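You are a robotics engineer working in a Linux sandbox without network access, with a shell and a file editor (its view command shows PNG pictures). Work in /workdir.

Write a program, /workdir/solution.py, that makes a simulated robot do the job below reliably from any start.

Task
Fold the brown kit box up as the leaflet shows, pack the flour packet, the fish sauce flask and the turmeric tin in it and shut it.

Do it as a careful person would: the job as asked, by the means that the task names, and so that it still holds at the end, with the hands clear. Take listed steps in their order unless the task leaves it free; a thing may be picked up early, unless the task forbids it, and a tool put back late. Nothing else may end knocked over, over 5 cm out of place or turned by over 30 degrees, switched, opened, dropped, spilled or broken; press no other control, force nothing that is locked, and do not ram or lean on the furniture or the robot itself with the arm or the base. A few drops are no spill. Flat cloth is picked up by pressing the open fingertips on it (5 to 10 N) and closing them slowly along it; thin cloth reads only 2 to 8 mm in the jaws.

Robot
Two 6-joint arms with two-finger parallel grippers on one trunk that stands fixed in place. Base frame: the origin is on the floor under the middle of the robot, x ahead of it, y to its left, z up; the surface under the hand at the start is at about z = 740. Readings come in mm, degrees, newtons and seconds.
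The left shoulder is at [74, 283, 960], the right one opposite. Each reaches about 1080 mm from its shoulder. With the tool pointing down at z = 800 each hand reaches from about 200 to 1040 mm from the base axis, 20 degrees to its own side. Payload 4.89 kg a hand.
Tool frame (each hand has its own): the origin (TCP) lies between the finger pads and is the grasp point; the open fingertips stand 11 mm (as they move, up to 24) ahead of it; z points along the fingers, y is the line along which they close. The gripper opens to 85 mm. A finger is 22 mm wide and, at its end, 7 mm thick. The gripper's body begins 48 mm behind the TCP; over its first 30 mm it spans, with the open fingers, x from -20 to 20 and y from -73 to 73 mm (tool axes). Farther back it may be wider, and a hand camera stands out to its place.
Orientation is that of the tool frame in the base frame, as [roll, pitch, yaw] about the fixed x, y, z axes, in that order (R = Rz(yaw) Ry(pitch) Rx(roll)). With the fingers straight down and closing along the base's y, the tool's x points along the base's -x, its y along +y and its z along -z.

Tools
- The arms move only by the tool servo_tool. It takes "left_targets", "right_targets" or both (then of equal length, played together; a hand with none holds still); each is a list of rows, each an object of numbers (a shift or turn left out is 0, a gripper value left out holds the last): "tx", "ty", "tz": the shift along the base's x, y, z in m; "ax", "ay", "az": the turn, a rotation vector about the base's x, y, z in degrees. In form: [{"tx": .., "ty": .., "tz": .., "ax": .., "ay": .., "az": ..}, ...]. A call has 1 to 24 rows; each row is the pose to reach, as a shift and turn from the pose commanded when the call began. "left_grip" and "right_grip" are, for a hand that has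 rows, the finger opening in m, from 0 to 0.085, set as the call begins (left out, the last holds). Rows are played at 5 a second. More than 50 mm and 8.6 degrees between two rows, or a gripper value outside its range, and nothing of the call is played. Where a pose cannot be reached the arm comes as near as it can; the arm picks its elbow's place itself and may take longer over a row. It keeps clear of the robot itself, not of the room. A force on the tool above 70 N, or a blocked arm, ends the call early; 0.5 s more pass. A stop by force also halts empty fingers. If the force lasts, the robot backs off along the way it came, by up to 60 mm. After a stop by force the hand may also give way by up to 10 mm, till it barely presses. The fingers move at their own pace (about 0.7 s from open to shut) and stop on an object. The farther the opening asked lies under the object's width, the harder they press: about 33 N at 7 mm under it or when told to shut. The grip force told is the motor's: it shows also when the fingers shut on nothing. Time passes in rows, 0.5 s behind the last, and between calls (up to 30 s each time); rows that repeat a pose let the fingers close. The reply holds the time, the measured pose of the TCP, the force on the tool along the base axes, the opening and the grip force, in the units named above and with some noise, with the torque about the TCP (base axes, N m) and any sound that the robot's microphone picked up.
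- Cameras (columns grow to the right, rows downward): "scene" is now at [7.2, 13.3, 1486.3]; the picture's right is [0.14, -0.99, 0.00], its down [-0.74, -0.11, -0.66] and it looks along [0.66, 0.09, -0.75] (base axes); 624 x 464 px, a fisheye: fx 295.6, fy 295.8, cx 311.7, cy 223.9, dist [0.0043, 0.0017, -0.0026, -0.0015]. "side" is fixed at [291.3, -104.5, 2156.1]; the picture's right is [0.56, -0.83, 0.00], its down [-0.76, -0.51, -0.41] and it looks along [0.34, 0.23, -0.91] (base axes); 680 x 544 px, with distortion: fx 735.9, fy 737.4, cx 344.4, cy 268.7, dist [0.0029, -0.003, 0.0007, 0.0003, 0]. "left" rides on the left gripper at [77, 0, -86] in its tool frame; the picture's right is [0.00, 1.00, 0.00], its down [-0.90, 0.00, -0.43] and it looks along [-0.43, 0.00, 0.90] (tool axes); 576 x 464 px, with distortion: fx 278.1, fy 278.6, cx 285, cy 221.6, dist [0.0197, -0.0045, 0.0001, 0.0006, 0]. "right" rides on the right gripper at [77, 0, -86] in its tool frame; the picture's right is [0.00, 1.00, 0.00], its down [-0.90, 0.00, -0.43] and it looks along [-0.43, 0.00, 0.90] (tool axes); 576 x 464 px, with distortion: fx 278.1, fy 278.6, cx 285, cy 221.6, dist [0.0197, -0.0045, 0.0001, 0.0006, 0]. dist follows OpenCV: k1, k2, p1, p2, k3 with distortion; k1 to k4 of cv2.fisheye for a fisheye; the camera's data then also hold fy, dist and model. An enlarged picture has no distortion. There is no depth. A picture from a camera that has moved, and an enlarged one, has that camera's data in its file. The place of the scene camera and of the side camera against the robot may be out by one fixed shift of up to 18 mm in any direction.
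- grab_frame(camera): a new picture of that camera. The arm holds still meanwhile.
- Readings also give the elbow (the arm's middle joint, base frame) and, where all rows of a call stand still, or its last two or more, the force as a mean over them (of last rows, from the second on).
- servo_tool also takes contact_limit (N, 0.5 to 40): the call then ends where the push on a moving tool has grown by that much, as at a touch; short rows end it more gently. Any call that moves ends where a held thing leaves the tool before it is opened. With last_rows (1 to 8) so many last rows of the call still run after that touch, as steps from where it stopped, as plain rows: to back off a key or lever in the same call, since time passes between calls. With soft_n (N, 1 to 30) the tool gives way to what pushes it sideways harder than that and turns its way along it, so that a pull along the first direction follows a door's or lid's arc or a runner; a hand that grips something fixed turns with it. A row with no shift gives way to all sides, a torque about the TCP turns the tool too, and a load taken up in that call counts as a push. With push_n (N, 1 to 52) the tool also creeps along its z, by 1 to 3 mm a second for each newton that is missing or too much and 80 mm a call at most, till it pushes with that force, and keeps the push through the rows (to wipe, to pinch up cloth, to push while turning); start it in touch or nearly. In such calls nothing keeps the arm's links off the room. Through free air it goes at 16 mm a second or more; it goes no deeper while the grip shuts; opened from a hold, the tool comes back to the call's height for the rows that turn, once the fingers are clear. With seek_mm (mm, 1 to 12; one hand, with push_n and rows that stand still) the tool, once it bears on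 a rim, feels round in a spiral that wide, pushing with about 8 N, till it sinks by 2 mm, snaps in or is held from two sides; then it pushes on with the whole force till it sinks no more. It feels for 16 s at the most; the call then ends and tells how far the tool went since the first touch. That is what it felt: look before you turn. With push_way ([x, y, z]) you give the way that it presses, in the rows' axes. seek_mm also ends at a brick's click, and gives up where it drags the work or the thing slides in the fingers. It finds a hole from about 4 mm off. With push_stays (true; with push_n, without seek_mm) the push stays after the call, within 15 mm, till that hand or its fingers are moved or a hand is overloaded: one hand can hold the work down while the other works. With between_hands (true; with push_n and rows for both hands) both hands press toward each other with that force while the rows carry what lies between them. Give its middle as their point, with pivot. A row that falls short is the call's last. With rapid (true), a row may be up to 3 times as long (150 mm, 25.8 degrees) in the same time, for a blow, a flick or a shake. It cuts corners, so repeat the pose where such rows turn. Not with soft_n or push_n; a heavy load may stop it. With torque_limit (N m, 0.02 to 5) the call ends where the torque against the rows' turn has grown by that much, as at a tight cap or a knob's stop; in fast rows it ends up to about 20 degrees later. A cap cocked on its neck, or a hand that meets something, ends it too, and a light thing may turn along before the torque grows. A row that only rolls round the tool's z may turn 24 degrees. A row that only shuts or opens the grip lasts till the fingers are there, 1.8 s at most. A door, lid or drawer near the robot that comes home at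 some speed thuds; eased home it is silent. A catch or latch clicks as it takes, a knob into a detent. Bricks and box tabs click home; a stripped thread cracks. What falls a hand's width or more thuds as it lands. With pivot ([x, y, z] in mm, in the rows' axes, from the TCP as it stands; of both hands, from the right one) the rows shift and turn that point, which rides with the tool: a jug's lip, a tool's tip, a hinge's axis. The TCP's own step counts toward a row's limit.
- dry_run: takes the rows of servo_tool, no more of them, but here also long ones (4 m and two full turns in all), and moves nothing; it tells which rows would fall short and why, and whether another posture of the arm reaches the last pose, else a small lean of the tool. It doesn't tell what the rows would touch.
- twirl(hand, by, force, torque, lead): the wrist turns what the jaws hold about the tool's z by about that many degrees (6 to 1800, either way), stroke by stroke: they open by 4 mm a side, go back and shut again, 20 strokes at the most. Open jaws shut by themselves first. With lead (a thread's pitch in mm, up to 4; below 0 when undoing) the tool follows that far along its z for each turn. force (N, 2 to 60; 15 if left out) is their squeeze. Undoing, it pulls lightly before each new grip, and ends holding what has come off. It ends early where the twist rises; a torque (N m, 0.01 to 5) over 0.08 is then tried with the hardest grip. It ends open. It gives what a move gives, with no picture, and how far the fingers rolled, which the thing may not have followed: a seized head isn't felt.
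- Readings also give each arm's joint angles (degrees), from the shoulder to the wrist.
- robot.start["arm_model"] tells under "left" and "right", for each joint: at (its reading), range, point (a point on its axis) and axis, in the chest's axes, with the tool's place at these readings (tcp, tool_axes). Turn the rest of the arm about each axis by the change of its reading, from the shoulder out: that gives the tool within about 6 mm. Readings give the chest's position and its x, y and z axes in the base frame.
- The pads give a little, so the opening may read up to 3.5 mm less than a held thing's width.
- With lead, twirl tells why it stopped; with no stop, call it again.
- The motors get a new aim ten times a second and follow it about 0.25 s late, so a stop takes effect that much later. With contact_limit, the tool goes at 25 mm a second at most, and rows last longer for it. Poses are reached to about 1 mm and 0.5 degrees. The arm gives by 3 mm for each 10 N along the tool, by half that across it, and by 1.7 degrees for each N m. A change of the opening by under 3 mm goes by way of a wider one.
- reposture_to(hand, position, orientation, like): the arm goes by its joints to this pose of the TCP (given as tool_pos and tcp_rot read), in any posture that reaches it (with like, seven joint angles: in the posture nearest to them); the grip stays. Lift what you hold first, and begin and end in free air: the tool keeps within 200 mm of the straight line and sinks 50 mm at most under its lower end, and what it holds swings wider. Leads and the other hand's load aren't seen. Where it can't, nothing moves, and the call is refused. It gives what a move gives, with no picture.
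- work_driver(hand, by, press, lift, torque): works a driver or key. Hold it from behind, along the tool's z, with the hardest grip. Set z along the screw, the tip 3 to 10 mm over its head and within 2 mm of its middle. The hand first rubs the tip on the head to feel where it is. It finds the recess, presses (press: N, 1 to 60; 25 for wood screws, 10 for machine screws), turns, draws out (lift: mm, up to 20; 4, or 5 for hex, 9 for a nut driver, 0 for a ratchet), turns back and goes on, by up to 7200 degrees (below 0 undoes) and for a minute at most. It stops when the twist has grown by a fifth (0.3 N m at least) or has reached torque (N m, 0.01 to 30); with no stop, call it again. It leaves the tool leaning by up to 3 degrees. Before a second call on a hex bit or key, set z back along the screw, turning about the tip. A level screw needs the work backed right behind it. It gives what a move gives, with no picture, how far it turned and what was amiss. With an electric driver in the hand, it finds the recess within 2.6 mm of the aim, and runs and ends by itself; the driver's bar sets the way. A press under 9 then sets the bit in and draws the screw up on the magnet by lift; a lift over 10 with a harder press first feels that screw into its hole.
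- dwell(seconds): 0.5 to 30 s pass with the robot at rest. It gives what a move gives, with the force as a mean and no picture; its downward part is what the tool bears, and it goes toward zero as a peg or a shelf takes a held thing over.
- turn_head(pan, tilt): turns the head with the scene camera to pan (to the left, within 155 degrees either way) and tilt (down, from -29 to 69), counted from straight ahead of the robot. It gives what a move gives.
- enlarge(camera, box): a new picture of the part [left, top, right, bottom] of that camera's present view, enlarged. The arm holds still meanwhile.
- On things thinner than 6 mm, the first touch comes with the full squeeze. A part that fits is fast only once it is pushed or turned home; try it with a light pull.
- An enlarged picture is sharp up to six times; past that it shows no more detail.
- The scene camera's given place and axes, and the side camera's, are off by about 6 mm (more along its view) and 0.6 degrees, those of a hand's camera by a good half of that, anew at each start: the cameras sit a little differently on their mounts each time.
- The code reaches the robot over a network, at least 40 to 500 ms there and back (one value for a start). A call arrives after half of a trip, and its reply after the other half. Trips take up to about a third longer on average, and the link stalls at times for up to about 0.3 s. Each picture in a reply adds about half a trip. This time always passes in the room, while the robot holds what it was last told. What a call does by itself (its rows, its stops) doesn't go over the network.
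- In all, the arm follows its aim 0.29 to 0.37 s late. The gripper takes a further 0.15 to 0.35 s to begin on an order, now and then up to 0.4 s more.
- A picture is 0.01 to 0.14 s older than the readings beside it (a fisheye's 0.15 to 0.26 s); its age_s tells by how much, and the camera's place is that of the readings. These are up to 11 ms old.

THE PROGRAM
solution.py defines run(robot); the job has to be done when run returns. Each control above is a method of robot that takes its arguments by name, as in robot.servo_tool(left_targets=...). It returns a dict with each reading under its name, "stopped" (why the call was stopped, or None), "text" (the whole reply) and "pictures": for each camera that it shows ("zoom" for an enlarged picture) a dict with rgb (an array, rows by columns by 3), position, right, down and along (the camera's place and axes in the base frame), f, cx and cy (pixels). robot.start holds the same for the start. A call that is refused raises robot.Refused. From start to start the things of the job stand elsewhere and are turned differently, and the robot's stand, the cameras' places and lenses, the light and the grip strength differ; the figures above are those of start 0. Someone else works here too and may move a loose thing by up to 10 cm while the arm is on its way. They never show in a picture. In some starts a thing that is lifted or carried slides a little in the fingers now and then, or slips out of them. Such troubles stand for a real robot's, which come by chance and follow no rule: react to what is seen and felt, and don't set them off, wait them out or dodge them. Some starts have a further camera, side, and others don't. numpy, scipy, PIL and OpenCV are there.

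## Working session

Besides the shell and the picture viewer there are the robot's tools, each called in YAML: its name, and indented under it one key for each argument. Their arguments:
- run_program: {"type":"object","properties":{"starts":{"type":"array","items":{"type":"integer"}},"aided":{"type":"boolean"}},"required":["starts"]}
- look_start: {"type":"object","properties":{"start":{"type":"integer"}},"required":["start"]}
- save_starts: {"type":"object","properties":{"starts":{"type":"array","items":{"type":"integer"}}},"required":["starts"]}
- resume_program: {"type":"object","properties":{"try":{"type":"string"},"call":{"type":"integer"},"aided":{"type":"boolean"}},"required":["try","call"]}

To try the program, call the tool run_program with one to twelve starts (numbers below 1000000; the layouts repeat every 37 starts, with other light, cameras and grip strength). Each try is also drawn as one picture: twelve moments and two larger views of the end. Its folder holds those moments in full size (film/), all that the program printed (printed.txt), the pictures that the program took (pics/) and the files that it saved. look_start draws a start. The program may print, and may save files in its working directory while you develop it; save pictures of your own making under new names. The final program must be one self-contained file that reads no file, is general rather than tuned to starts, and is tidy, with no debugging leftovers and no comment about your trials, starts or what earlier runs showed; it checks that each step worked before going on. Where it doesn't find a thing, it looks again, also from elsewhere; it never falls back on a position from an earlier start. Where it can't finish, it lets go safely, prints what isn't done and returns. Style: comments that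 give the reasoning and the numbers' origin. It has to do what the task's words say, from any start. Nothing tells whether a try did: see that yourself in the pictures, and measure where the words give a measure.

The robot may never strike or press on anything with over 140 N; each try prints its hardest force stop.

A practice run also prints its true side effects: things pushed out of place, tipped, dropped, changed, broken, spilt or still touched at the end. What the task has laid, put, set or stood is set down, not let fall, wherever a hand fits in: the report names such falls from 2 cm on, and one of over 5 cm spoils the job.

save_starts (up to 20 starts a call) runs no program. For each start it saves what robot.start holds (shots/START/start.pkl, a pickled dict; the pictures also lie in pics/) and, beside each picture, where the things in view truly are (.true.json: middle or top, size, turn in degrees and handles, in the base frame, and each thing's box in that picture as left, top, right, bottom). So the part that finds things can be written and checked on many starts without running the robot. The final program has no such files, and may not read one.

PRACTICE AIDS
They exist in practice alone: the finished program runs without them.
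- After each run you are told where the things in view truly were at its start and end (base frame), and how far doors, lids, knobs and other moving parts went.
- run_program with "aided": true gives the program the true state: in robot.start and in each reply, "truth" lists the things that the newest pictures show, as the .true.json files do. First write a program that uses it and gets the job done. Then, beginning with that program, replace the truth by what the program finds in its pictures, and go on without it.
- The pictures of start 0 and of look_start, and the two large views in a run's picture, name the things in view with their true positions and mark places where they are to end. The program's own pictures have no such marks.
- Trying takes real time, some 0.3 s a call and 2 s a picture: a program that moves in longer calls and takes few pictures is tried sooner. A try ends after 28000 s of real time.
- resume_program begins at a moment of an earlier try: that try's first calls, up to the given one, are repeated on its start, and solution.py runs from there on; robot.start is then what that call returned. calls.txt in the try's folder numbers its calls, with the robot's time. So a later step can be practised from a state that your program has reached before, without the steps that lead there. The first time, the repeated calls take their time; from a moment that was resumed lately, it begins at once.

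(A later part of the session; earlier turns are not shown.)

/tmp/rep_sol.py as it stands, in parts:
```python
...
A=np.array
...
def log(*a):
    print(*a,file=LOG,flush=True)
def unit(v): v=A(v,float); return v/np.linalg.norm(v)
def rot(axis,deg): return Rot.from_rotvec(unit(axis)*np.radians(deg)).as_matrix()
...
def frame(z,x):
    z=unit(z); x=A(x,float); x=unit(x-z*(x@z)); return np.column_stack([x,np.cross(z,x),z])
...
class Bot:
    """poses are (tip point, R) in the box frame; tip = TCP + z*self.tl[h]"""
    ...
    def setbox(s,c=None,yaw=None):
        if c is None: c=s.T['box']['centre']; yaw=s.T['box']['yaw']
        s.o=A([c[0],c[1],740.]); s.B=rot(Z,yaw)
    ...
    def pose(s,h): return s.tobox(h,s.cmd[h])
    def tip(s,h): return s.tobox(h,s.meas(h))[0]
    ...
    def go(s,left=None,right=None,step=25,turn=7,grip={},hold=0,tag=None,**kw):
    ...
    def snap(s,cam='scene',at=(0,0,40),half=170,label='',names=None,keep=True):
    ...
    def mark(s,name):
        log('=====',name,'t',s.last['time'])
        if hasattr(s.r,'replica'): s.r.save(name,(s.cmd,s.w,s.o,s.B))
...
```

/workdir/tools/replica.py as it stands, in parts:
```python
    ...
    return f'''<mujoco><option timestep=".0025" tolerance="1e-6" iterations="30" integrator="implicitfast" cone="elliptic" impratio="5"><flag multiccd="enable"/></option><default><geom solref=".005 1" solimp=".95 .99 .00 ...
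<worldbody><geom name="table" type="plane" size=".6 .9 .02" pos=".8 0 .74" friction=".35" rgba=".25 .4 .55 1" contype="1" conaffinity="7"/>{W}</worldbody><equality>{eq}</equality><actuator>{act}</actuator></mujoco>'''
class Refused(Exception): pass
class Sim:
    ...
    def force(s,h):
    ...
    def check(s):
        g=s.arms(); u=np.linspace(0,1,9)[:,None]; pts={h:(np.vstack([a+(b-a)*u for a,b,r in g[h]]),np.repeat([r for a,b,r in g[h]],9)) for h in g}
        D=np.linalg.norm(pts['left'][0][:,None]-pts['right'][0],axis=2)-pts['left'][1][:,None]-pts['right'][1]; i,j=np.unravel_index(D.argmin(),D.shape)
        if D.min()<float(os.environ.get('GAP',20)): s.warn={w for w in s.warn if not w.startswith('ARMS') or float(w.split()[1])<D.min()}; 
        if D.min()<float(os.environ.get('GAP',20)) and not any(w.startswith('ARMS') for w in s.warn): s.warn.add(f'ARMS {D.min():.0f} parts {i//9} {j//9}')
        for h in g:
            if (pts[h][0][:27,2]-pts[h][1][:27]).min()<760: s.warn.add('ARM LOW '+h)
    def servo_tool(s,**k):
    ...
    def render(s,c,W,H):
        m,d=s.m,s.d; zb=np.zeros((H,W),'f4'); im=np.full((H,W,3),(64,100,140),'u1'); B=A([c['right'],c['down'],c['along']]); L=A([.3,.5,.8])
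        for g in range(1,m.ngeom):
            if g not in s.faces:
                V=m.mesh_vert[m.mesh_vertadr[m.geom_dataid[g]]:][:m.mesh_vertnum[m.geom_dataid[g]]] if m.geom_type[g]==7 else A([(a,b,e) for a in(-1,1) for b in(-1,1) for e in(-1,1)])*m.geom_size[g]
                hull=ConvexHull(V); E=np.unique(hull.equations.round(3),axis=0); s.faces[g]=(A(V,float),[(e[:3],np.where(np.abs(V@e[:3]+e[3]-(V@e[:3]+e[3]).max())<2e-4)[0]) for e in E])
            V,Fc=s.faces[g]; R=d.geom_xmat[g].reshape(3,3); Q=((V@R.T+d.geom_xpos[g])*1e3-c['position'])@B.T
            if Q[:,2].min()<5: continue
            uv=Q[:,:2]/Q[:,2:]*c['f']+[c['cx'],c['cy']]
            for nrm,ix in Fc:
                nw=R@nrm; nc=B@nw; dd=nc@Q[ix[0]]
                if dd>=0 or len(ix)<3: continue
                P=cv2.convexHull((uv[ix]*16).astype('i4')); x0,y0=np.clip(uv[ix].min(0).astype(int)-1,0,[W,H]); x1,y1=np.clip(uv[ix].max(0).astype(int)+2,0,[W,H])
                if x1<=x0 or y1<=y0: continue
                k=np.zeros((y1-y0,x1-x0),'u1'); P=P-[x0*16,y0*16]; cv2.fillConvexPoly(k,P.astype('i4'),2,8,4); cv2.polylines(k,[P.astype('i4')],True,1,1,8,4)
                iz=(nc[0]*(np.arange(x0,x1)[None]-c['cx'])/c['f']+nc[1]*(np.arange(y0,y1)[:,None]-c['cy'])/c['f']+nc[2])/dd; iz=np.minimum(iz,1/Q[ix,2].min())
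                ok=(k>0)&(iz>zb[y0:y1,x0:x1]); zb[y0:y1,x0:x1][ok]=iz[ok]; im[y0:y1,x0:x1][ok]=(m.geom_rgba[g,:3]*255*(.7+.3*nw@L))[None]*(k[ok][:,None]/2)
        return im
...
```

```bash
cd /workdir && cat > exp/p.py <<'E'
DN=[0.,0.,-1.]
def lean(R,u,deg):
    "lean the hand's body toward the level direction u"
    return rot(np.cross(Z,u),deg)@R
CAMF=frame(-Z,-Y); CAMR=frame(-Z,X); CAML=frame(-Z,-X)
def press(b,h,p,R,w,n,tag=None):
    "come down at p (x,y of the pad's low edge) and keep pressing"
    low=R[:,0]*11*-np.sign(R[2,0]) if abs(R[2,0])>.02 else 0*X
    P=A([p[0],p[1],3.])-low
    b.go(**{h:[(P+Z*50,R),P+Z*5]},grip={h:w},step=40)
    b.go(**{h:[P-Z*4]},contact_limit=3,step=2)
    b.go(**{h:[b.pose(h)]},push_n=n,push_way=DN,push_stays=True,hold=7,tag=tag)
def edge_lift(b,h,H,u,L,R,pre,angles,at=None):
    R=lean(R,u,3); off=R[:,1]*42.5*np.sign(R[:,1]@u); H=A(H,float)
    pad=lambda r,z:(H+u*r+Z*z-off,R)
    b.go(**{h:[pad(L+6,60),pad(L+6,4)]},grip={h:85},step=40)
    b.go(**{h:[pad(L+6,-4)]},contact_limit=2,step=1.5); z0=(b.tip(h)+off)[2]
    b.go(**{h:[pad(L+5,z0+.4)]})
    b.go(**{h:[pad(L-8,z0+.4)]},contact_limit=2,step=1.5); r0=(b.tip(h)+off-H)@u
    log('table',z0.round(1),'edge',r0.round(1),b.force(h).round(1))
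    b.go(**{h:[pad(r0-pre,z0+.4)]},hold=1,tag='pre'); a0=0
    for a in angles:
        t=np.radians(np.linspace(a0,a,5)[1:]); a0=a
        b.go(**{h:[pad((r0-pre)*np.cos(k),z0+.4+(r0-pre)*np.sin(k)) for k in t]},tag=f'a{a}',step=8)
        b.snap(label=f'a{a}',keep=a==angles[-1],at=H+u*L*.6+Z*20)
    p=b.pose(h)[0]; b.go(**{h:[p+u*25,p+u*30+Z*90]},step=15); b.snap(label='rel',keep=False,at=H+u*L*.6+Z*20)
E
cat > exp/e6.py <<'E'
def run(robot):
    b=Bot(robot); b.setbox()
    R=lean(CAMF,-Y,15)
    b.go(left=[((0,0,150),R)],right=[((120,260,150),CAMR)],step=45)
    press(b,'left',(0,0),R,60,20,'hold')
    edge_lift(b,'right',(0,56.5,0),Y,250.5,CAMR,2,[4,10,20,30])
    b.go(right=[((250,0,150),CAMF)],step=45)
    edge_lift(b,'right',(93.5,0,0),X,151.8,CAMF,1.5,[5,12,22,35])
    R=lean(CAMF,Y,25)
    b.go(left=[(0,0,60),((10,25,60),R)],step=45)
    b.setbox()
    press(b,'left',(10,25),R,70,32,'hold')
    b.go(right=[((120,-120,150),CAMR)],step=45)
    edge_lift(b,'right',(26,-56.5,0),-Y,73.4,CAMR,5,[5,12,22,35])
    b.go(left=[(10,25,120)],step=45); b.snap(half=300)
E
./rep exp/p.py exp/e6.py
```

```text
replica 41 calls 65 s; real 24 peak 38
   >>  ['IK right [ 14.  74.   9.  83.  90. -76.] 58']
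   >> touch 
hold t 8.0 l tip[-0.  10.6  5.5] err[0. 0. 0.] F[-0.  -0.  20.1] w60.0
   >>  ['IK right [ 21.  83.   9.  89.  89. -69.] 113']
   >> touch ['IK right [ 21.  83.   9.  89.  89. -69.] 113']
   >>  ['IK right [ 21.  83.   9.  89.  89. -69.] 112']
   >> touch ['IK right [ 21.  83.   9.  89.  89. -69.] 106']
table 0.1 edge 250.3 [ 0.   1.6 -0. ]
   >>  ['IK right [ 21.  83.   9.  89.  89. -69.] 105']
pre t 13.5 r tip[ -0.  263.1   2.7] err[-0.   0.8 -0. ] F[-0.1  8.5 -0.1] w85.5
   >>  ['IK right [ 21.  82.   9.  88.  89. -69.] 106']
a4 t 14.9 r tip[ -0.  262.3  20.1] err[-0.   0.6  0. ] F[-0.3  6.2  0.1] w85.3
  snap 0 a4 {'bwall': 1.9, 'lid': 2.3, 'tuck': 1.2} box ([690.1, 68.0, 741.4], -90.0, 0.0)
   >>  ['IK right [ 21.  81.   9.  87.  89. -69.] 105']
a10 t 16.3 r tip[ -0.  258.9  45.8] err[-0.   0.4 -0. ] F[ 0.8  3.9 -0. ] w85.2
  snap 0 a10 {'bwall': 5.2, 'lid': 5.3, 'tuck': 2.7} box ([689.8, 68.0, 741.4], -90.0, 0.0)
   >>  ['IK right [ 21.  78.   9.  84.  89. -69.] 100']
a20 t 18.5 r tip[  0.  247.3  87.6] err[ 0.  -0.1  0. ] F[0. 0. 0.] w85.0
  snap 0 a20 {'bwall': 1.0} box ([689.7, 68.0, 741.4], -90.0, 0.0)
   >>  ['IK right [ 21.  75.   9.  81.  89. -69.] 90']
a30 t 20.7 r tip[  0.  229.  126.9] err[ 0.  -0.1  0. ] F[0. 0. 0.] w85.0
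  snap 0 a30 {'bwall': 1.0} box ([689.7, 68.0, 741.4], -90.0, 0.0)
   >>  ['IK right [ 21.  70.   9.  76.  89. -69.] 136']
  snap 1 rel {'bwall': 1.0} box ([689.7, 68.0, 741.4], -90.0, 0.0)
   >>  ['IK right [ 18.  70.   9.  77.  89. -44.] 23']
   >> touch 
   >> touch 
table 0.1 edge 150.5 [ 1.5 -0.  -0. ]
pre t 31.7 r tip[200.7  -0.    2.7] err[ 0.6 -0.  -0. ] F[ 6.5  0.  -0.1] w85.3
a5 t 33.1 r tip[200.    0.   15.7] err[0.4 0.  0. ] F[ 4.8 -0.1  0.1] w85.2
  snap 1 a5 {'bwall': 1.0, 'riwall': 2.1, 'rowall': 2.7, 'rwtop': 2.2} box ([689.7, 68.7, 741.4], -90.0, 0.0)
a12 t 34.5 r tip[197.   -0.   33.7] err[ 0.2 -0.  -0. ] F[ 2.6  0.  -0.3] w85.1
  snap 1 a12 {'bwall': 1.1, 'riwall': 4.5, 'rowall': 6.8, 'rwtop': 4.7} box ([689.7, 68.9, 741.4], -90.0, 0.0)
a22 t 35.9 r tip[189.2   0.   58.6] err[-0.  0.  0.] F[0. 0. 0.] w85.0
  snap 1 a22 {'bwall': 1.1, 'rowall': 3.0} box ([689.7, 69.0, 741.4], -90.0, 0.0)
a35 t 38.1 r tip[173.1   0.   88.2] err[-0.  0.  0.] F[0. 0. 0.] w85.0
  snap 1 a35 {'bwall': 1.1, 'rowall': 3.0} box ([689.7, 68.9, 741.4], -90.0, 0.0)
  snap 2 rel {'bwall': 1.1, 'rowall': 3.0} box ([689.7, 68.9, 741.4], -90.0, 0.0)
   >> touch 
hold t 46.8 l tip[10.  15.   7.2] err[0. 0. 0.] F[ 0.1  0.6 31.5] w70.0
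   >>  ['ARMS -3 parts 6 4']
   >> touch ['ARMS 17 parts 6 4']
   >>  ['ARMS 18 parts 6 4']
   >> touch ['ARMS 14 parts 6 4']
table 0.1 edge 73.1 [ 0.  -1.4 -0. ]
   >>  ['ARMS 12 parts 6 4']
pre t 55.5 r tip[ 26.1 -84.    2.7] err[ 0.1 -1.8 -0. ] F[  0.4 -16.8  -0.2] w87.8
   >>  ['ARMS 7 parts 6 4']
a5 t 56.9 r tip[ 26.  -83.3   8.6] err[ 0.  -1.4 -0.1] F[  0.2 -13.7  -0.7] w87.2
  snap 2 a5 {'bwall': 1.2, 'fwall': 4.1, 'rowall': 3.0} box ([692.1, 69.0, 741.4], -89.7, 0.0)
   >>  ['ARMS 0 parts 6 4']
a12 t 58.3 r tip[ 26.  -80.7  16.9] err[-0.  0. -0.] F[0. 0. 0.] w85.0
  snap 2 a12 {'bwall': 1.2, 'fwall': 1.4, 'rowall': 3.0} box ([692.7, 69.0, 741.4], -89.7, 0.0)
   >>  ['ARMS -10 parts 6 4']
a22 t 59.7 r tip[ 26.  -77.2  28.2] err[-0.  0.  0.] F[0. 0. 0.] w85.0
  snap 2 a22 {'bwall': 1.3, 'fwall': 1.4, 'rowall': 3.0} box ([692.5, 69.0, 741.4], -89.7, 0.0)
   >>  ['ARMS -22 parts 6 4']
a35 t 61.1 r tip[ 26.  -69.8  41.8] err[-0.  0.  0.] F[0. 0. 0.] w85.0
  snap 2 a35 {'bwall': 1.3, 'fwall': 1.4, 'rowall': 3.0} box ([692.5, 69.0, 741.4], -89.7, 0.0)
   >>  ['ARMS -13 parts 6 4']
  snap 3 rel {'bwall': 1.3, 'fwall': 1.4, 'rowall': 3.0} box ([692.5, 69.0, 741.4], -89.7, 0.0)
   >>  ['ARMS 9 parts 6 4']
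  snap 3  {'bwall': 0.9, 'fwall': 1.3, 'rowall': 2.9} box ([692.5, 69.0, 742.4], -89.7, 0.9)
```

```bash
cd /workdir && python3 - <<'E'
s=open('tools/replica.py').read()
s=s.replace('''<geom name="table" type="plane" size=".6 .9 .02" pos=".8 0 .74"''','''<geom name="table" type="box" size=".4 .9 .015" pos=".949 0 .725"''')
s=s.replace("            if (pts[h][0][:27,2]-pts[h][1][:27]).min()<760: s.warn.add('ARM LOW '+h)","            if ((pts[h][0][:27,2]-pts[h][1][:27]<760)&(pts[h][0][:27,0]+pts[h][1][:27]>540)).any(): s.warn.add('ARM LOW '+h)")
s=s.replace("for g in range(1,m.ngeom):","for g in range(0,m.ngeom):").replace("im=np.full((H,W,3),(64,100,140),'u1')","im=np.full((H,W,3),(170,165,150),'u1')")
s=s.replace("            if Q[:,2].min()<5: continue\n","""            if g==0:
                u,v=np.meshgrid((np.arange(W)-c['cx'])/c['f'],(np.arange(H)-c['cy'])/c['f']); D=np.stack([u,v,0*u+1],-1)@B; t=(740-c['position'][2])/D[...,2]; ok=(t>0)&(c['position'][0]+t*D[...,0]>549); zb[ok]=1/t[ok]; im[ok]=(64,100,140); continue
            if Q[:,2].min()<5: continue
""")
open('tools/replica.py','w').write(s)
E
cat > exp/p.py <<'E'
DN=[0.,0.,-1.]
def lean(R,u,deg):
    "lean the hand's body toward the level direction u"
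    return rot(np.cross(Z,u),deg)@R
CAMF=frame(-Z,-Y); CAMR=frame(-Z,X); CAML=frame(-Z,-X)
TIPV=A([(x,s*y,z) for x in(-11,11) for s in(1,-1) for y,z in((3,0),(7,-1.7))],float)
def against(P,n,R):
    "closed fingertip touching the point P from the direction opposite to n"
    n=unit(n); return (A(P,float)-n*(TIPV@(R.T@n)).max(),R)
def press(b,h,p,R,w,n,tag=None,via=True):
    P,_=against((p[0],p[1],3.),-Z,R)
    b.go(**{h:([(P+Z*50,R)] if via else [])+[(P+Z*5,R)]},grip={h:w},step=40)
    b.go(**{h:[P-Z*6]},contact_limit=3,step=2)
    b.go(**{h:[b.pose(h)]},push_n=n,push_way=DN,push_stays=True,hold=7,tag=tag)
def drag(b,h,v,n=20):
    b.go(**{h:[b.pose(h)[0]+v]},push_n=n,push_way=DN,push_stays=True,step=6,hold=1,tag='drag')
def wallpt(H,u,a,r,s=0):
    "point on the outer face of a panel hinged at H, lying along u when flat, folded up by a; and the way to push"
    a=np.radians(a); e=u*np.cos(a)+Z*np.sin(a); n=Z*np.cos(a)-u*np.sin(a)
    return A(H,float)+e*r-n*1.5,n
def rebox(b,label='',**k):
    b.snap(label=label,**k); b.setbox()
def to_edge(b,dy):
    R=lean(CAMF,-Y,15)
    b.go(left=[((0,0,150),R)],step=45)
    press(b,'left',(0,10),R,60,15,'hold'); drag(b,'left',Y*dy,15)
    b.go(left=[b.pose('left')[0]+Z*30]); rebox(b,'edge',keep=False)
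def back_wall(b):
    RL=lean(CAMF,-Y,38); R0=lean(CAML,X,60); R1=rot(Z,32)@lean(CAML,X,52)
    b.go(left=[against((20,-115,12),-Z,lean(CAMF,-Y,15))],right=[((170,272,120),R0),(130,272,20)],grip={'right':0},step=40)
    b.go(left=[b.pose('left')[0]-Z*19],step=3); b.snap(label='seesaw',half=300,at=(0,80,30))
    b.go(right=[(110,272,14),(45,272,14)],step=15)
    b.go(left=[b.pose('left')[0]+Z*25],step=4); rebox(b,'rest',half=300,at=(0,80,30))
    press(b,'left',(20,-30),RL,60,30,'hold'); rebox(b,'held',keep=False)
    H=(50,56.5,1.5)
    P=lambda a,r,R:against(*wallpt(H,Y,a,r),R)
    mix=lambda t:Rot.from_rotvec(Rot.from_matrix(R1@R0.T).as_rotvec()*t).as_matrix()@R0
    b.go(right=[P(a,215,mix(np.clip((a-20)/60,0,1))) for a in range(10,101,10)],step=25,tag='up'); b.snap(label='up',half=300,at=(0,40,90))
    b.go(right=[P(102,55,R1)],step=25,tag='slide'); b.snap(label='slid',half=300,at=(0,40,90))
    for top in(130,145,155,160):
        b.go(right=[P(a,55,R1) for a in range(top-25 if top==130 else top-10 if top==145 else top,top+1,5)],step=6,tag=f'a{top}'); b.snap(label=f'a{top}',half=220,at=(0,0,60),keep=top in(130,160))
    b.go(right=[P(a,55,R1) for a in range(150,69,-10)]+[(160,110,110)],step=12); b.snap(label='rel',half=220,at=(0,0,60))
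def front_wall(b):
    RL=lean(lean(CAMF,-X,30),Y,10); R1=lean(CAMF,-Y,45)
    b.go(left=[b.pose('left')[0]+Z*30],right=[(250,0,130),((150,-190,80),R1),(20,-190,-25)],step=45); rebox(b,keep=False)
    press(b,'left',(-5,32),RL,0,30,'hold')
    H=(28,-56.5,1.5); P=lambda a,r=56:against(*wallpt(H,-Y,a,r),R1)
    b.go(right=[P(-25,70),P(-22)]+[P(a) for a in range(-10,131,10)],step=12,tag='a130'); b.snap(label='a130',half=220,at=(0,0,60),keep=False)
    for top in(145,155,160):
        b.go(right=[P(top)],step=6,tag=f'a{top}'); b.snap(label=f'a{top}',half=220,at=(0,0,60),keep=top==160)
    b.go(right=[P(a) for a in range(150,69,-10)]+[(120,-130,70)],step=12); b.snap(label='rel',half=220,at=(0,0,60))
E
cat > exp/e6.py <<'E'
def run(robot):
    b=Bot(robot); b.setbox()
    to_edge(b,-70); back_wall(b); b.mark('back'); front_wall(b); b.mark('front')
E
./rep exp/p.py exp/e6.py
```

```text
replica 29 calls 65 s; real 25 peak 64
   >> touch 
hold t 6.9 l tip[-0.  10.   5.6] err[0. 0. 0.] F[-0. -0. 15.] w60.0
drag t 10.1 l tip[ -0.  -59.7   5.6] err[0. 0. 0.] F[-0.   2.5 14.9] w60.0
  snap 0 edge {} box ([623.9, 68.0, 741.5], -90.0, 0.0)
  snap 0 seesaw {'bwall': -1.2, 'fwall': -2.9} box ([621.9, 68.0, 754.8], -90.0, 9.6)
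  snap 1 rest {'bwall': 0.7, 'lid': 0.8} box ([622.3, 68.6, 752.4], -89.7, 8.4)
   >>  ['  ~ Rspring/tuck:0']
   >> touch ['  ~ Rfoll/tuck:1']
   >>  ['  ~ Rfoll/tuck:2']
hold t 25.9 l tip[ 19.9 -30.2   9.4] err[0. 0. 0.] F[-0.3  1.2 30.1] w60.0
  snap 2 held {'bwall': 8.9, 'lid': 5.8, 'tuck': 0.9} box ([622.3, 69.5, 741.4], -88.9, 0.0)
   >>  ['  ~ Rfoll/tuck:6 Rback/tuck:2']
up t 30.3 r tip[ 50.   27.6 214.8] err[-0.   0.1  0. ] F[-0.1  1.5  1. ] w-0.0
  snap 2 up {'bwall': 96.1, 'lid': 5.2, 'tuck': 1.5} box ([622.2, 70.0, 741.4], -88.5, 0.1)
   >>  ['  ~ Rback/tuck:2 Rback/lid:4 Rback/back_wall:5']
slide t 32.3 r tip[50.  53.3 57.1] err[-0.   0.3  0.2] F[0.  2.8 1. ] w-0.1
  snap 3 slid {'bwall': 101.5} box ([622.1, 69.9, 741.5], -88.5, 0.1)
   >>  ['  ~ Rback/back_wall:5 Lbbox/tuck:1']
a130 t 34.1 r tip[50.  27.4 48.9] err[0.  0.4 0.4] F[0.1 2.6 4.5] w-0.1
  snap 4 a130 {'bwall': 128.6, 'lid': -1.0} box ([622.0, 69.9, 741.3], -88.6, 0.0)
   >>  ['  ~ Lbbox/tuck:2 Rback/back_wall:16']
a145 t 35.3 r tip[50.  17.5 41.3] err[0.  1.1 1.2] F[-0.3  8.5 13.4] w-0.5
  snap 5 a145 {'bwall': 141.8, 'lbear': -5.9, 'lid': -22.5, 'rbear': -5.9} box ([621.5, 69.8, 741.5], -88.8, 0.1)
   >>  ['  ~ Lbbox/tuck:2 Rback/back_wall:19']
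a155 t 36.3 r tip[50.  11.2 34. ] err[-0.   0.7  1. ] F[-0.5  5.7 10.5] w-0.3
  snap 5 a155 {'bwall': 152.5, 'lbear': -15.3, 'lid': -38.9, 'rbear': -15.4, 'tuck': -0.7} box ([621.1, 69.7, 741.5], -89.0, 0.1)
   >>  ['  ~ Lbbox/tuck:2 Rback/back_wall:13']
a160 t 37.1 r tip[50.   8.6 30.2] err[-0.   0.6  1.1] F[-0.3  5.4 11.5] w-0.2
  snap 5 a160 {'bwall': 157.4, 'lbear': -19.2, 'lid': -46.0, 'rbear': -19.3, 'tuck': -1.0} box ([621.0, 69.7, 741.5], -89.1, 0.1)
   >>  ['  ~ Lbbox/tuck:1 Rback/back_wall:10 Rfoll/right_lid_wing:2 Rcam/tuck:1']
  snap 6 rel {'bwall': 84.2, 'lbear': -7.1, 'lid': -23.7, 'rbear': -7.1} box ([621.4, 69.6, 741.5], -89.2, 0.1)
===== back t 41.7
   >>  ['ARMS 14 parts 2 7']
  snap 7  {'bwall': 84.2, 'lbear': -7.1, 'lid': -23.7, 'rbear': -7.1} box ([621.4, 69.6, 741.6], -89.2, 0.1)
   >>  ['  ~ Lbbox/left_lid_wing:1']
   >> touch ['  ~ Lback/box:5 Lbbox/left_lid_wing:1']
   >>  ['  ~ Lback/box:41 Lbbox/left_lid_wing:2']
hold t 52.6 l tip[-5.1 31.6  5.6] err[0. 0. 0.] F[-7.7  0.2 36.3] w-2.1
   >>  ['  ~ Lback/box:44 Lbbox/left_lid_wing:2 Rfoll/front_wall:2 Rspring/front_wall:1 Rback/front_wall:3']
a130 t 58.0 r tip[ 28.  -22.5  46.4] err[ 0.  -0.1  0.4] F[ 0.  -0.7  4. ] w-0.0
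  snap 7 a130 {'bwall': 69.0, 'fwall': 128.4, 'lbear': -7.1, 'lid': -26.0, 'rbear': -7.1} box ([622.8, 68.7, 741.4], -88.7, 0.1)
   >>  ['  ~ Lback/box:48 Lbbox/left_lid_wing:2']
a145 t 59.2 r tip[ 28.1 -12.9  37.4] err[ 0.1 -0.3  1. ] F[ 0.3 -0.  12. ] w-0.1
  snap 7 a145 {'bwall': 69.9, 'fwall': 138.0, 'lbear': -7.1, 'lfear': -2.8, 'lid': -25.8, 'rbear': -7.1, 'rfear': -2.8} box ([627.0, 68.4, 740.9], -87.8, 0.1)
   >>  ['  ~ Lback/box:59 Lbbox/left_lid_wing:2']
a155 t 60.2 r tip[28.1 -8.1 31.6] err[ 0.1 -0.2  1.7] F[ 1.2 -1.4 17.3] w-0.1
  snap 7 a155 {'bwall': 71.0, 'fwall': 142.5, 'lbear': -7.1, 'lfear': -6.0, 'lid': -25.6, 'rbear': -7.2, 'rfear': -6.0} box ([633.1, 67.5, 741.4], -85.4, 0.1)
   >>  ['  ~ Lback/box:55 Lbbox/left_lid_wing:1']
a160 t 61.0 r tip[28.1 -6.1 28.3] err[ 0.1 -0.2  1.9] F[ 0.7  0.5 23.6] w-0.1
  snap 7 a160 {'bwall': 72.3, 'fwall': 139.3, 'lbear': -7.1, 'lfear': -3.7, 'lid': -25.0, 'rbear': -7.1, 'rfear': -3.7} box ([640.1, 67.2, 740.2], -83.5, 0.4)
   >>  ['  ~ Lback/box:59 Lbbox/left_lid_wing:4 Lbbox/lid:2']
  snap 8 rel {'bwall': 73.2, 'fwall': 79.7, 'lbear': -7.1, 'lid': -25.2, 'rbear': -7.1} box ([643.5, 64.9, 741.1], -82.8, 0.0)
===== front t 65.2
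```

View /tmp/rep/sheet0.jpg

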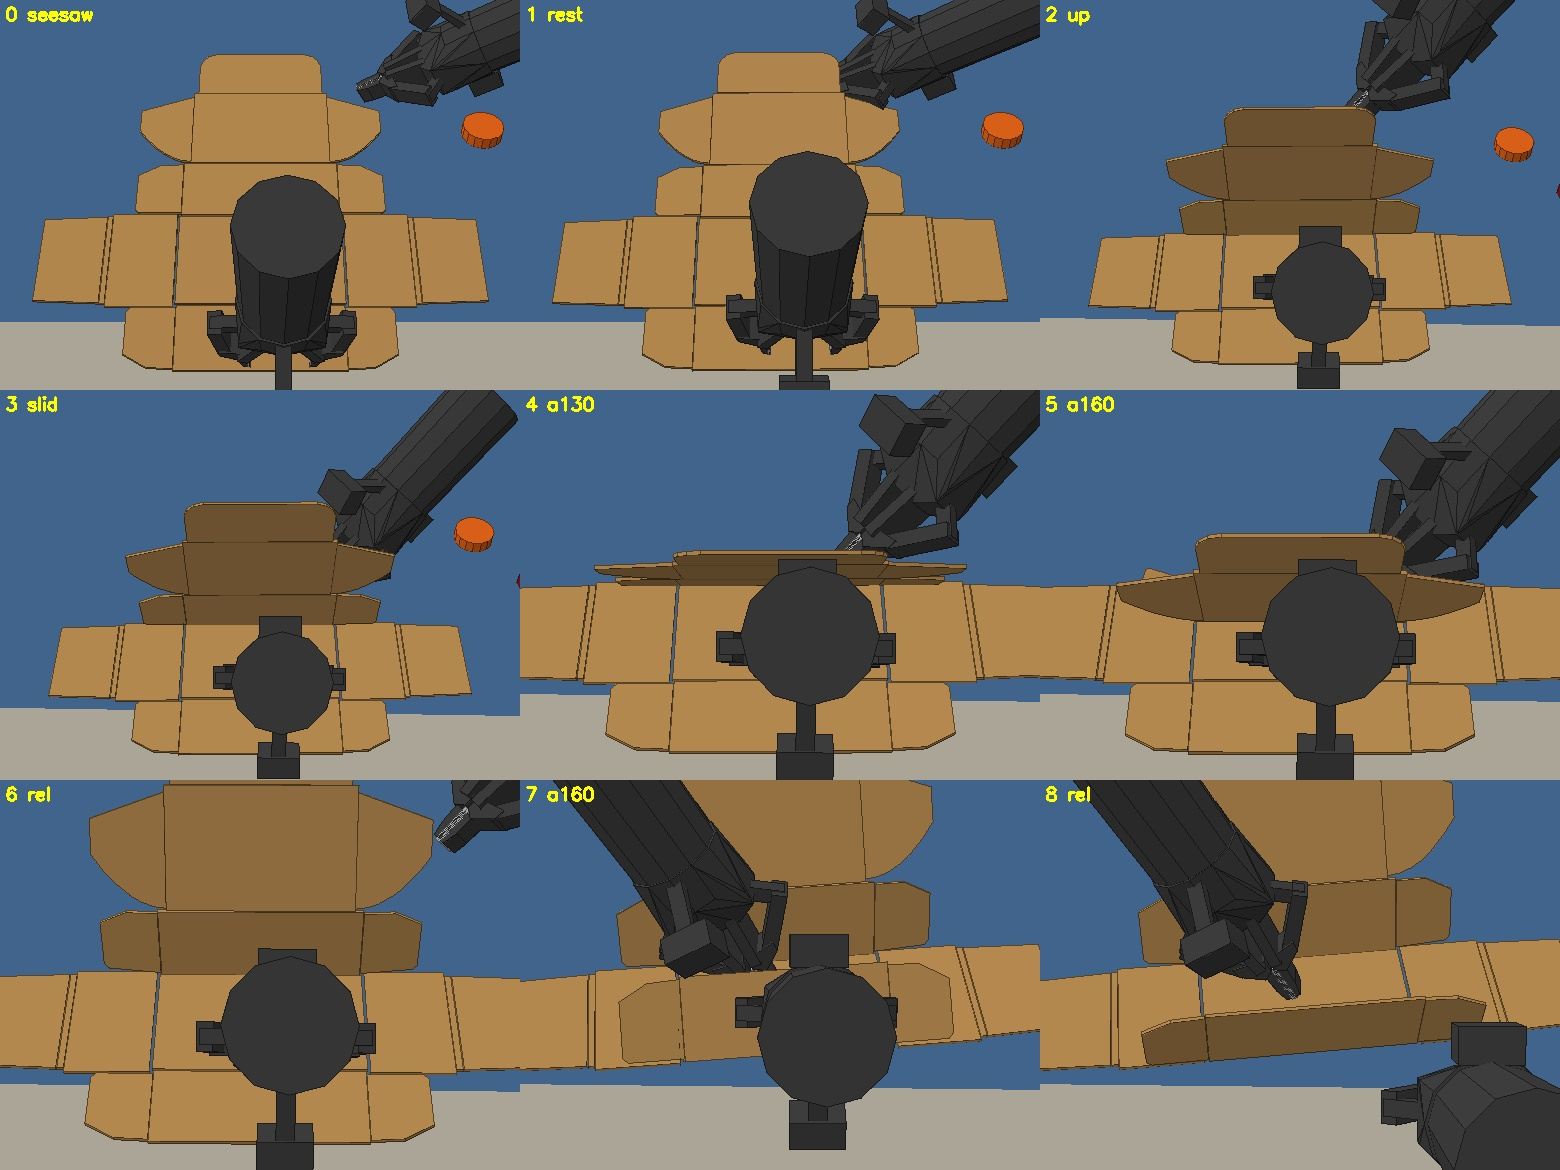

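```bash
cd /workdir && python3 - <<'E'
s=open('exp/p.py').read()
s=s[:s.index('def front_wall')]
s=s.replace("[P(a,55,R1) for a in range(150,69,-10)]+[(160,110,110)]","[P(a,55,R1) for a in range(150,59,-10)]+[(190,130,70)]")
s+='''def front_wall(b):
    RL=lean(CAMF,-X,0); R0=lean(CAMF,-Y,55); R1=lean(lean(CAMF,-Y,35),X,35)
    b.go(left=[b.pose('left')[0]+Z*30],right=[(270,0,130),((170,-190,80),R0),(50,-190,-25)],step=45); rebox(b,keep=False)
    press(b,'left',(-15,15),RL,60,25,'hold')
    H=(50,-56.5,1.5); P=lambda a,r=56:against(*wallpt(H,-Y,a,r),mix(R0,R1,(a-50)/50))
    b.go(right=[P(-25,70),P(-22)]+[P(a) for a in range(-10,121,10)],step=12,tag='a120'); b.snap(label='a120',half=220,at=(0,0,60))
    b.go(right=[P(a) for a in range(110,49,-10)]+[(120,-140,70)],step=12)
    b.go(left=[b.pose('left')[0]+Z*110],right=[(250,-120,100)],step=40); rebox(b,label='rel',half=220,at=(0,0,60),keep=False)
def mix(R0,R1,t): return Rot.from_rotvec(Rot.from_matrix(R1@R0.T).as_rotvec()*np.clip(t,0,1)).as_matrix()@R0
SG={'left':-1,'right':1}; OTHER={'left':'right','right':'left'}
def outw(h): return frame(-Z,X*SG[h])
def inw(h): return frame(-Z,-X*SG[h])
def pinch_front(b,h):
    s=SG[h]; R=lean(outw(h),X*s,25); P=A([40*s,-58,44]); up=-R[:,2]
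    b.go(**{h:[(P+up*80-Y*8,R)]},grip={h:75},step=40); b.go(**{h:[P-Y*8+up*10]},step=25)
    b.go(**{h:[P]},grip={h:0},hold=5)
    b.go(**{h:[b.pose(h)]},push_n=12,push_way=DN,push_stays=True,hold=5,tag='pinch'); rebox(b,'pinched',half=220,at=(0,0,60),keep=False)
def unpinch(b,h):
    b.go(**{h:[b.pose(h)]},grip={h:75},hold=5); p,R=b.pose(h)
    b.go(**{h:[p-R[:,2]*70,(260*SG[h],-80,130)]},step=40)
def ear(b,h,f,end=168):
    "f=-1 front, +1 back"
    s=SG[h]; H=A([90*s,56.5*f,0]); R0=rot(Z,15*s*f)@lean(inw(h),X*s,58); R1=rot(Z,-22*s*f)@lean(inw(h),X*s,48)
    def P(a,r=30):
        t=np.radians(a); e=X*s*np.cos(t)-Y*f*np.sin(t); n=-X*s*np.sin(t)-Y*f*np.cos(t); R=mix(R0,R1,(a-40)/110)
        p,_=against(H+e*r-n*1.5,n,R); p[2]=6.5-(TIPV@R[2]).min(); return p,R
    p,R=P(-50,36)
    b.go(**{h:[(p+X*s*110+Z*50,R)]},grip={h:0},step=40); b.go(**{h:[p+X*s*50+Z*8,p]},step=25)
    b.go(**{h:[P(a) for a in list(range(-30,end-5,15))+[end]]},step=10,hold=1,tag='swept'); b.snap(label='swept',half=200,at=(40*s,0,40))
    b.go(**{h:[P(a) for a in range(end-15,55,-15)]+[P(60)[0]+X*s*70+Z*25]},step=14); b.snap(label='rel',half=200,at=(40*s,0,40),keep=False)
def ears(b,h):
    ear(b,h,1); ear(b,h,-1)
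def side_up(b,h):
    s=SG[h]; o=OTHER[h]; R=lean(CAMF,-Y,62); H=A([93.5*s,-42,1.5]); P=lambda a,r=58:against(*wallpt(H,X*s,a,r),R)
    p0=b.pose(o)[0]
    b.go(**{h:[((250*s,-150,80),R),(155*s,-130,0)],o:[p0+Z*32]},step=40); b.snap(label='lifted',half=250,at=(40*s,0,40))
    b.go(**{h:[(152*s,-80,13),(152*s,-42,13)]},step=15)
    b.go(**{h:[P(25)],o:[p0+Z*3]},step=8)
    b.go(**{o:[b.pose(o)]},push_n=12,push_way=DN,push_stays=True,hold=5,tag='down'); rebox(b,keep=False)
    b.go(**{h:[P(a) for a in range(30,91,10)]},step=10,hold=1,tag='a90'); b.snap(label='side',half=220,at=(40*s,0,60))
    b.go(**{h:[P(a) for a in range(80,39,-10)]+[P(40)[0]-Y*80,(230*s,-140,130)]},step=20); b.snap(label='rel',half=220,at=(40*s,0,60),keep=False)
def roll(b,h):
    s=SG[h]; R=CAMF; w=50
    B=lambda x,z:(A([(x+w/2)*s,0,z]),R)   # inner finger's pad corner
    arc=lambda cx,cz,r,a,dx=0,dz=0:B(cx+r*np.cos(np.radians(a))+dx,cz+r*np.sin(np.radians(a))+dz)
    b.go(**{h:[(B(235,150)[0]-Y*60,R),B(235,95)]},grip={h:w},step=40)
    b.go(**{h:[arc(93.5,1.5,152,a,11,-14) for a in range(45,91,9)]},step=15,tag='upright'); b.snap(label='upright',half=220,at=(40*s,0,60),keep=False)
    for A0,A1 in((100,140),(150,190)):
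        b.go(**{h:[arc(90,77,58,a,8*np.sin(np.radians(a))+1,-2*np.cos(np.radians(a))) for a in range(A0,A1+1,10)]},step=12,tag=f'r{A1}'); b.snap(label=f'r{A1}',half=180,at=(40*s,0,60))
    b.go(**{h:[B(40,50),B(46,34)]},step=10,tag='down'); b.snap(label='down',half=180,at=(40*s,0,60))
    for w in(38,26,16,4):
        b.go(**{h:[(A([(96-max(w,10)/2)*s,0,30]),R)]},grip={h:w},hold=2,tag=f'w{w}'); b.snap(label=f'w{w}',half=180,at=(40*s,0,60),keep=w==4)
    b.go(**{h:[b.pose(h)]},push_n=15,push_way=DN,hold=8,tag='pressed'); b.snap(label='pressed',half=180,at=(40*s,0,60),keep=False)
    b.go(**{h:[b.pose(h)]},grip={h:40},hold=4); b.go(**{h:[b.pose(h)[0]+Z*110,(260*s,-60,150)]},step=30); b.snap(label='rolled',half=180,at=(40*s,0,60))
'''
open('exp/p.py','w').write(s)
E
cat > exp/e6.py <<'E'
def run(robot):
    b=Bot(robot); b.setbox()
    to_edge(b,-70); back_wall(b); b.mark('back'); b.shots=[]; front_wall(b); b.mark('front')
    pinch_front(b,'left'); ears(b,'right'); b.mark('ears'); side_up(b,'right'); b.mark('side'); roll(b,'right'); b.mark('roll')
E
./rep exp/p.py exp/e6.py | sed -n '/===== back/,$p'
```

```text
===== back t 42.3
  snap 0  {'bwall': 84.3, 'lbear': -7.1, 'lid': -23.7, 'rbear': -7.1} box ([621.5, 69.6, 741.6], -89.3, 0.1)
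   >> touch 
hold t 53.3 l tip[-15.   15.    2.7] err[0. 0. 0.] F[-0.   0.1 27.9] w60.0
   >>  ['  ~ Rfoll/front_wall:5 Rback/front_wall:3']
a120 t 60.1 r tip[ 50.  -35.2  54.2] err[ 0.  -0.2  0.4] F[ 0.1 -1.9  3.2] w-0.1
  snap 0 a120 {'bwall': 84.3, 'fwall': 118.0, 'lbear': -7.1, 'lid': -23.6, 'rbear': -7.1} box ([622.7, 69.3, 741.4], -88.6, 0.0)
  snap 1 rel {'bwall': 84.2, 'fwall': 64.0, 'lbear': -7.1, 'lid': -23.7, 'rbear': -7.1} box ([623.1, 69.3, 741.6], -88.4, 0.1)
===== front t 66.1
pinch t 74.3 l tip[-40.  -58.1  39.2] err[0. 0. 0.] F[-0.2 -1.5 10.3] w2.7
  snap 1 pinched {'bwall': 84.3, 'fwall': 90.0, 'lbear': -7.1, 'lid': -23.7, 'rbear': -7.1} box ([621.5, 69.3, 741.5], -88.4, 0.1)
   >>  ['  ~ Rcam/right_lid_wing:1']
   >> force stop ['  ~ Lpad/front_wall:51 Rfoll/right_back_ear:1 Rback/right_back_ear:47 Rcam/right_lid_wing:27 Lspring/front_wall:9 Lfoll/front_wall:2']
swept t 83.0 r tip[104.8  31.6  18.9] err[0. 0. 0.] F[22.9 18.9 13.5] w-1.3
  snap 1 swept {'bwall': 109.4, 'fwall': 98.2, 'lbear': -7.1, 'lowall': 1.7, 'lid': -13.2, 'rbear': 21.4, 'riwall': 1.1, 'rlwing': -8.9, 'rowall': -6.2, 'rwtop': 3.4} box ([608.3, 71.5, 744.2], -92.9, 1.8)
   >> force stop ['  ~ Lspring/front_wall:11 Lpad/front_wall:52 Lfoll/front_wall:2 Rcam/right_lid_wing:18 Rback/right_back_ear:38 Rcoupler/right_back_ear:28']
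  snap 2 rel {'bwall': 115.2, 'fwall': 97.8, 'lbear': -7.1, 'lowall': 2.5, 'lid': -22.2, 'rbear': 23.8, 'riwall': 0.7, 'rlwing': -9.4, 'rowall': -9.4, 'rwtop': 6.2} box ([608.5, 72.6, 745.9], -93.1, 2.6)
   >>  ['  ~ Lspring/front_wall:25 Lpad/front_wall:50 Lfoll/front_wall:1 Rcoupler/right_back_ear:19 Rback/right_back_ear:19 Rcam/right_lid_wing:1']
   >>  ['  ~ Rback/right_front_ear:3']
swept t 90.9 r tip[ 62.6 -39.8  13.6] err[-0.3 -0.1 -1. ] F[ 1.1  2.6 -1.1] w-0.1
  snap 2 swept {'bwall': 84.2, 'fwall': 90.0, 'lbear': -7.1, 'lid': -23.7, 'rbear': 7.3, 'rfear': 162.7, 'rlwing': -9.8} box ([621.0, 75.6, 741.6], -88.8, 0.1)
   >>  ['  ~ Rback/right_front_ear:4']
  snap 3 rel {'bwall': 84.3, 'fwall': 89.9, 'lbear': -7.1, 'lid': -23.7, 'rbear': 7.3, 'rfear': 90.4, 'rlwing': -9.8} box ([621.3, 76.1, 741.6], -88.5, 0.1)
===== ears t 94.1
OFF t 99.5 l tip[-40.  -56.4  38.2] err[ -0.    0.1 -33. ] F[-0.6 -3.2  0.5] w1.3 r tip[ 154.1 -130.9   -0.7] err[-0.9 -0.9 -0.7] F[0. 0. 0.] w0.0
  snap 3 OFF {'bwall': 81.3, 'fwall': 74.2, 'lbear': -7.0, 'lowall': 0.7, 'lid': -24.2, 'rbear': 7.2, 'rfear': 90.4, 'rlwing': -9.9, 'rowall': -1.4} box ([619.4, 71.4, 757.7], -88.3, 15.6)
```

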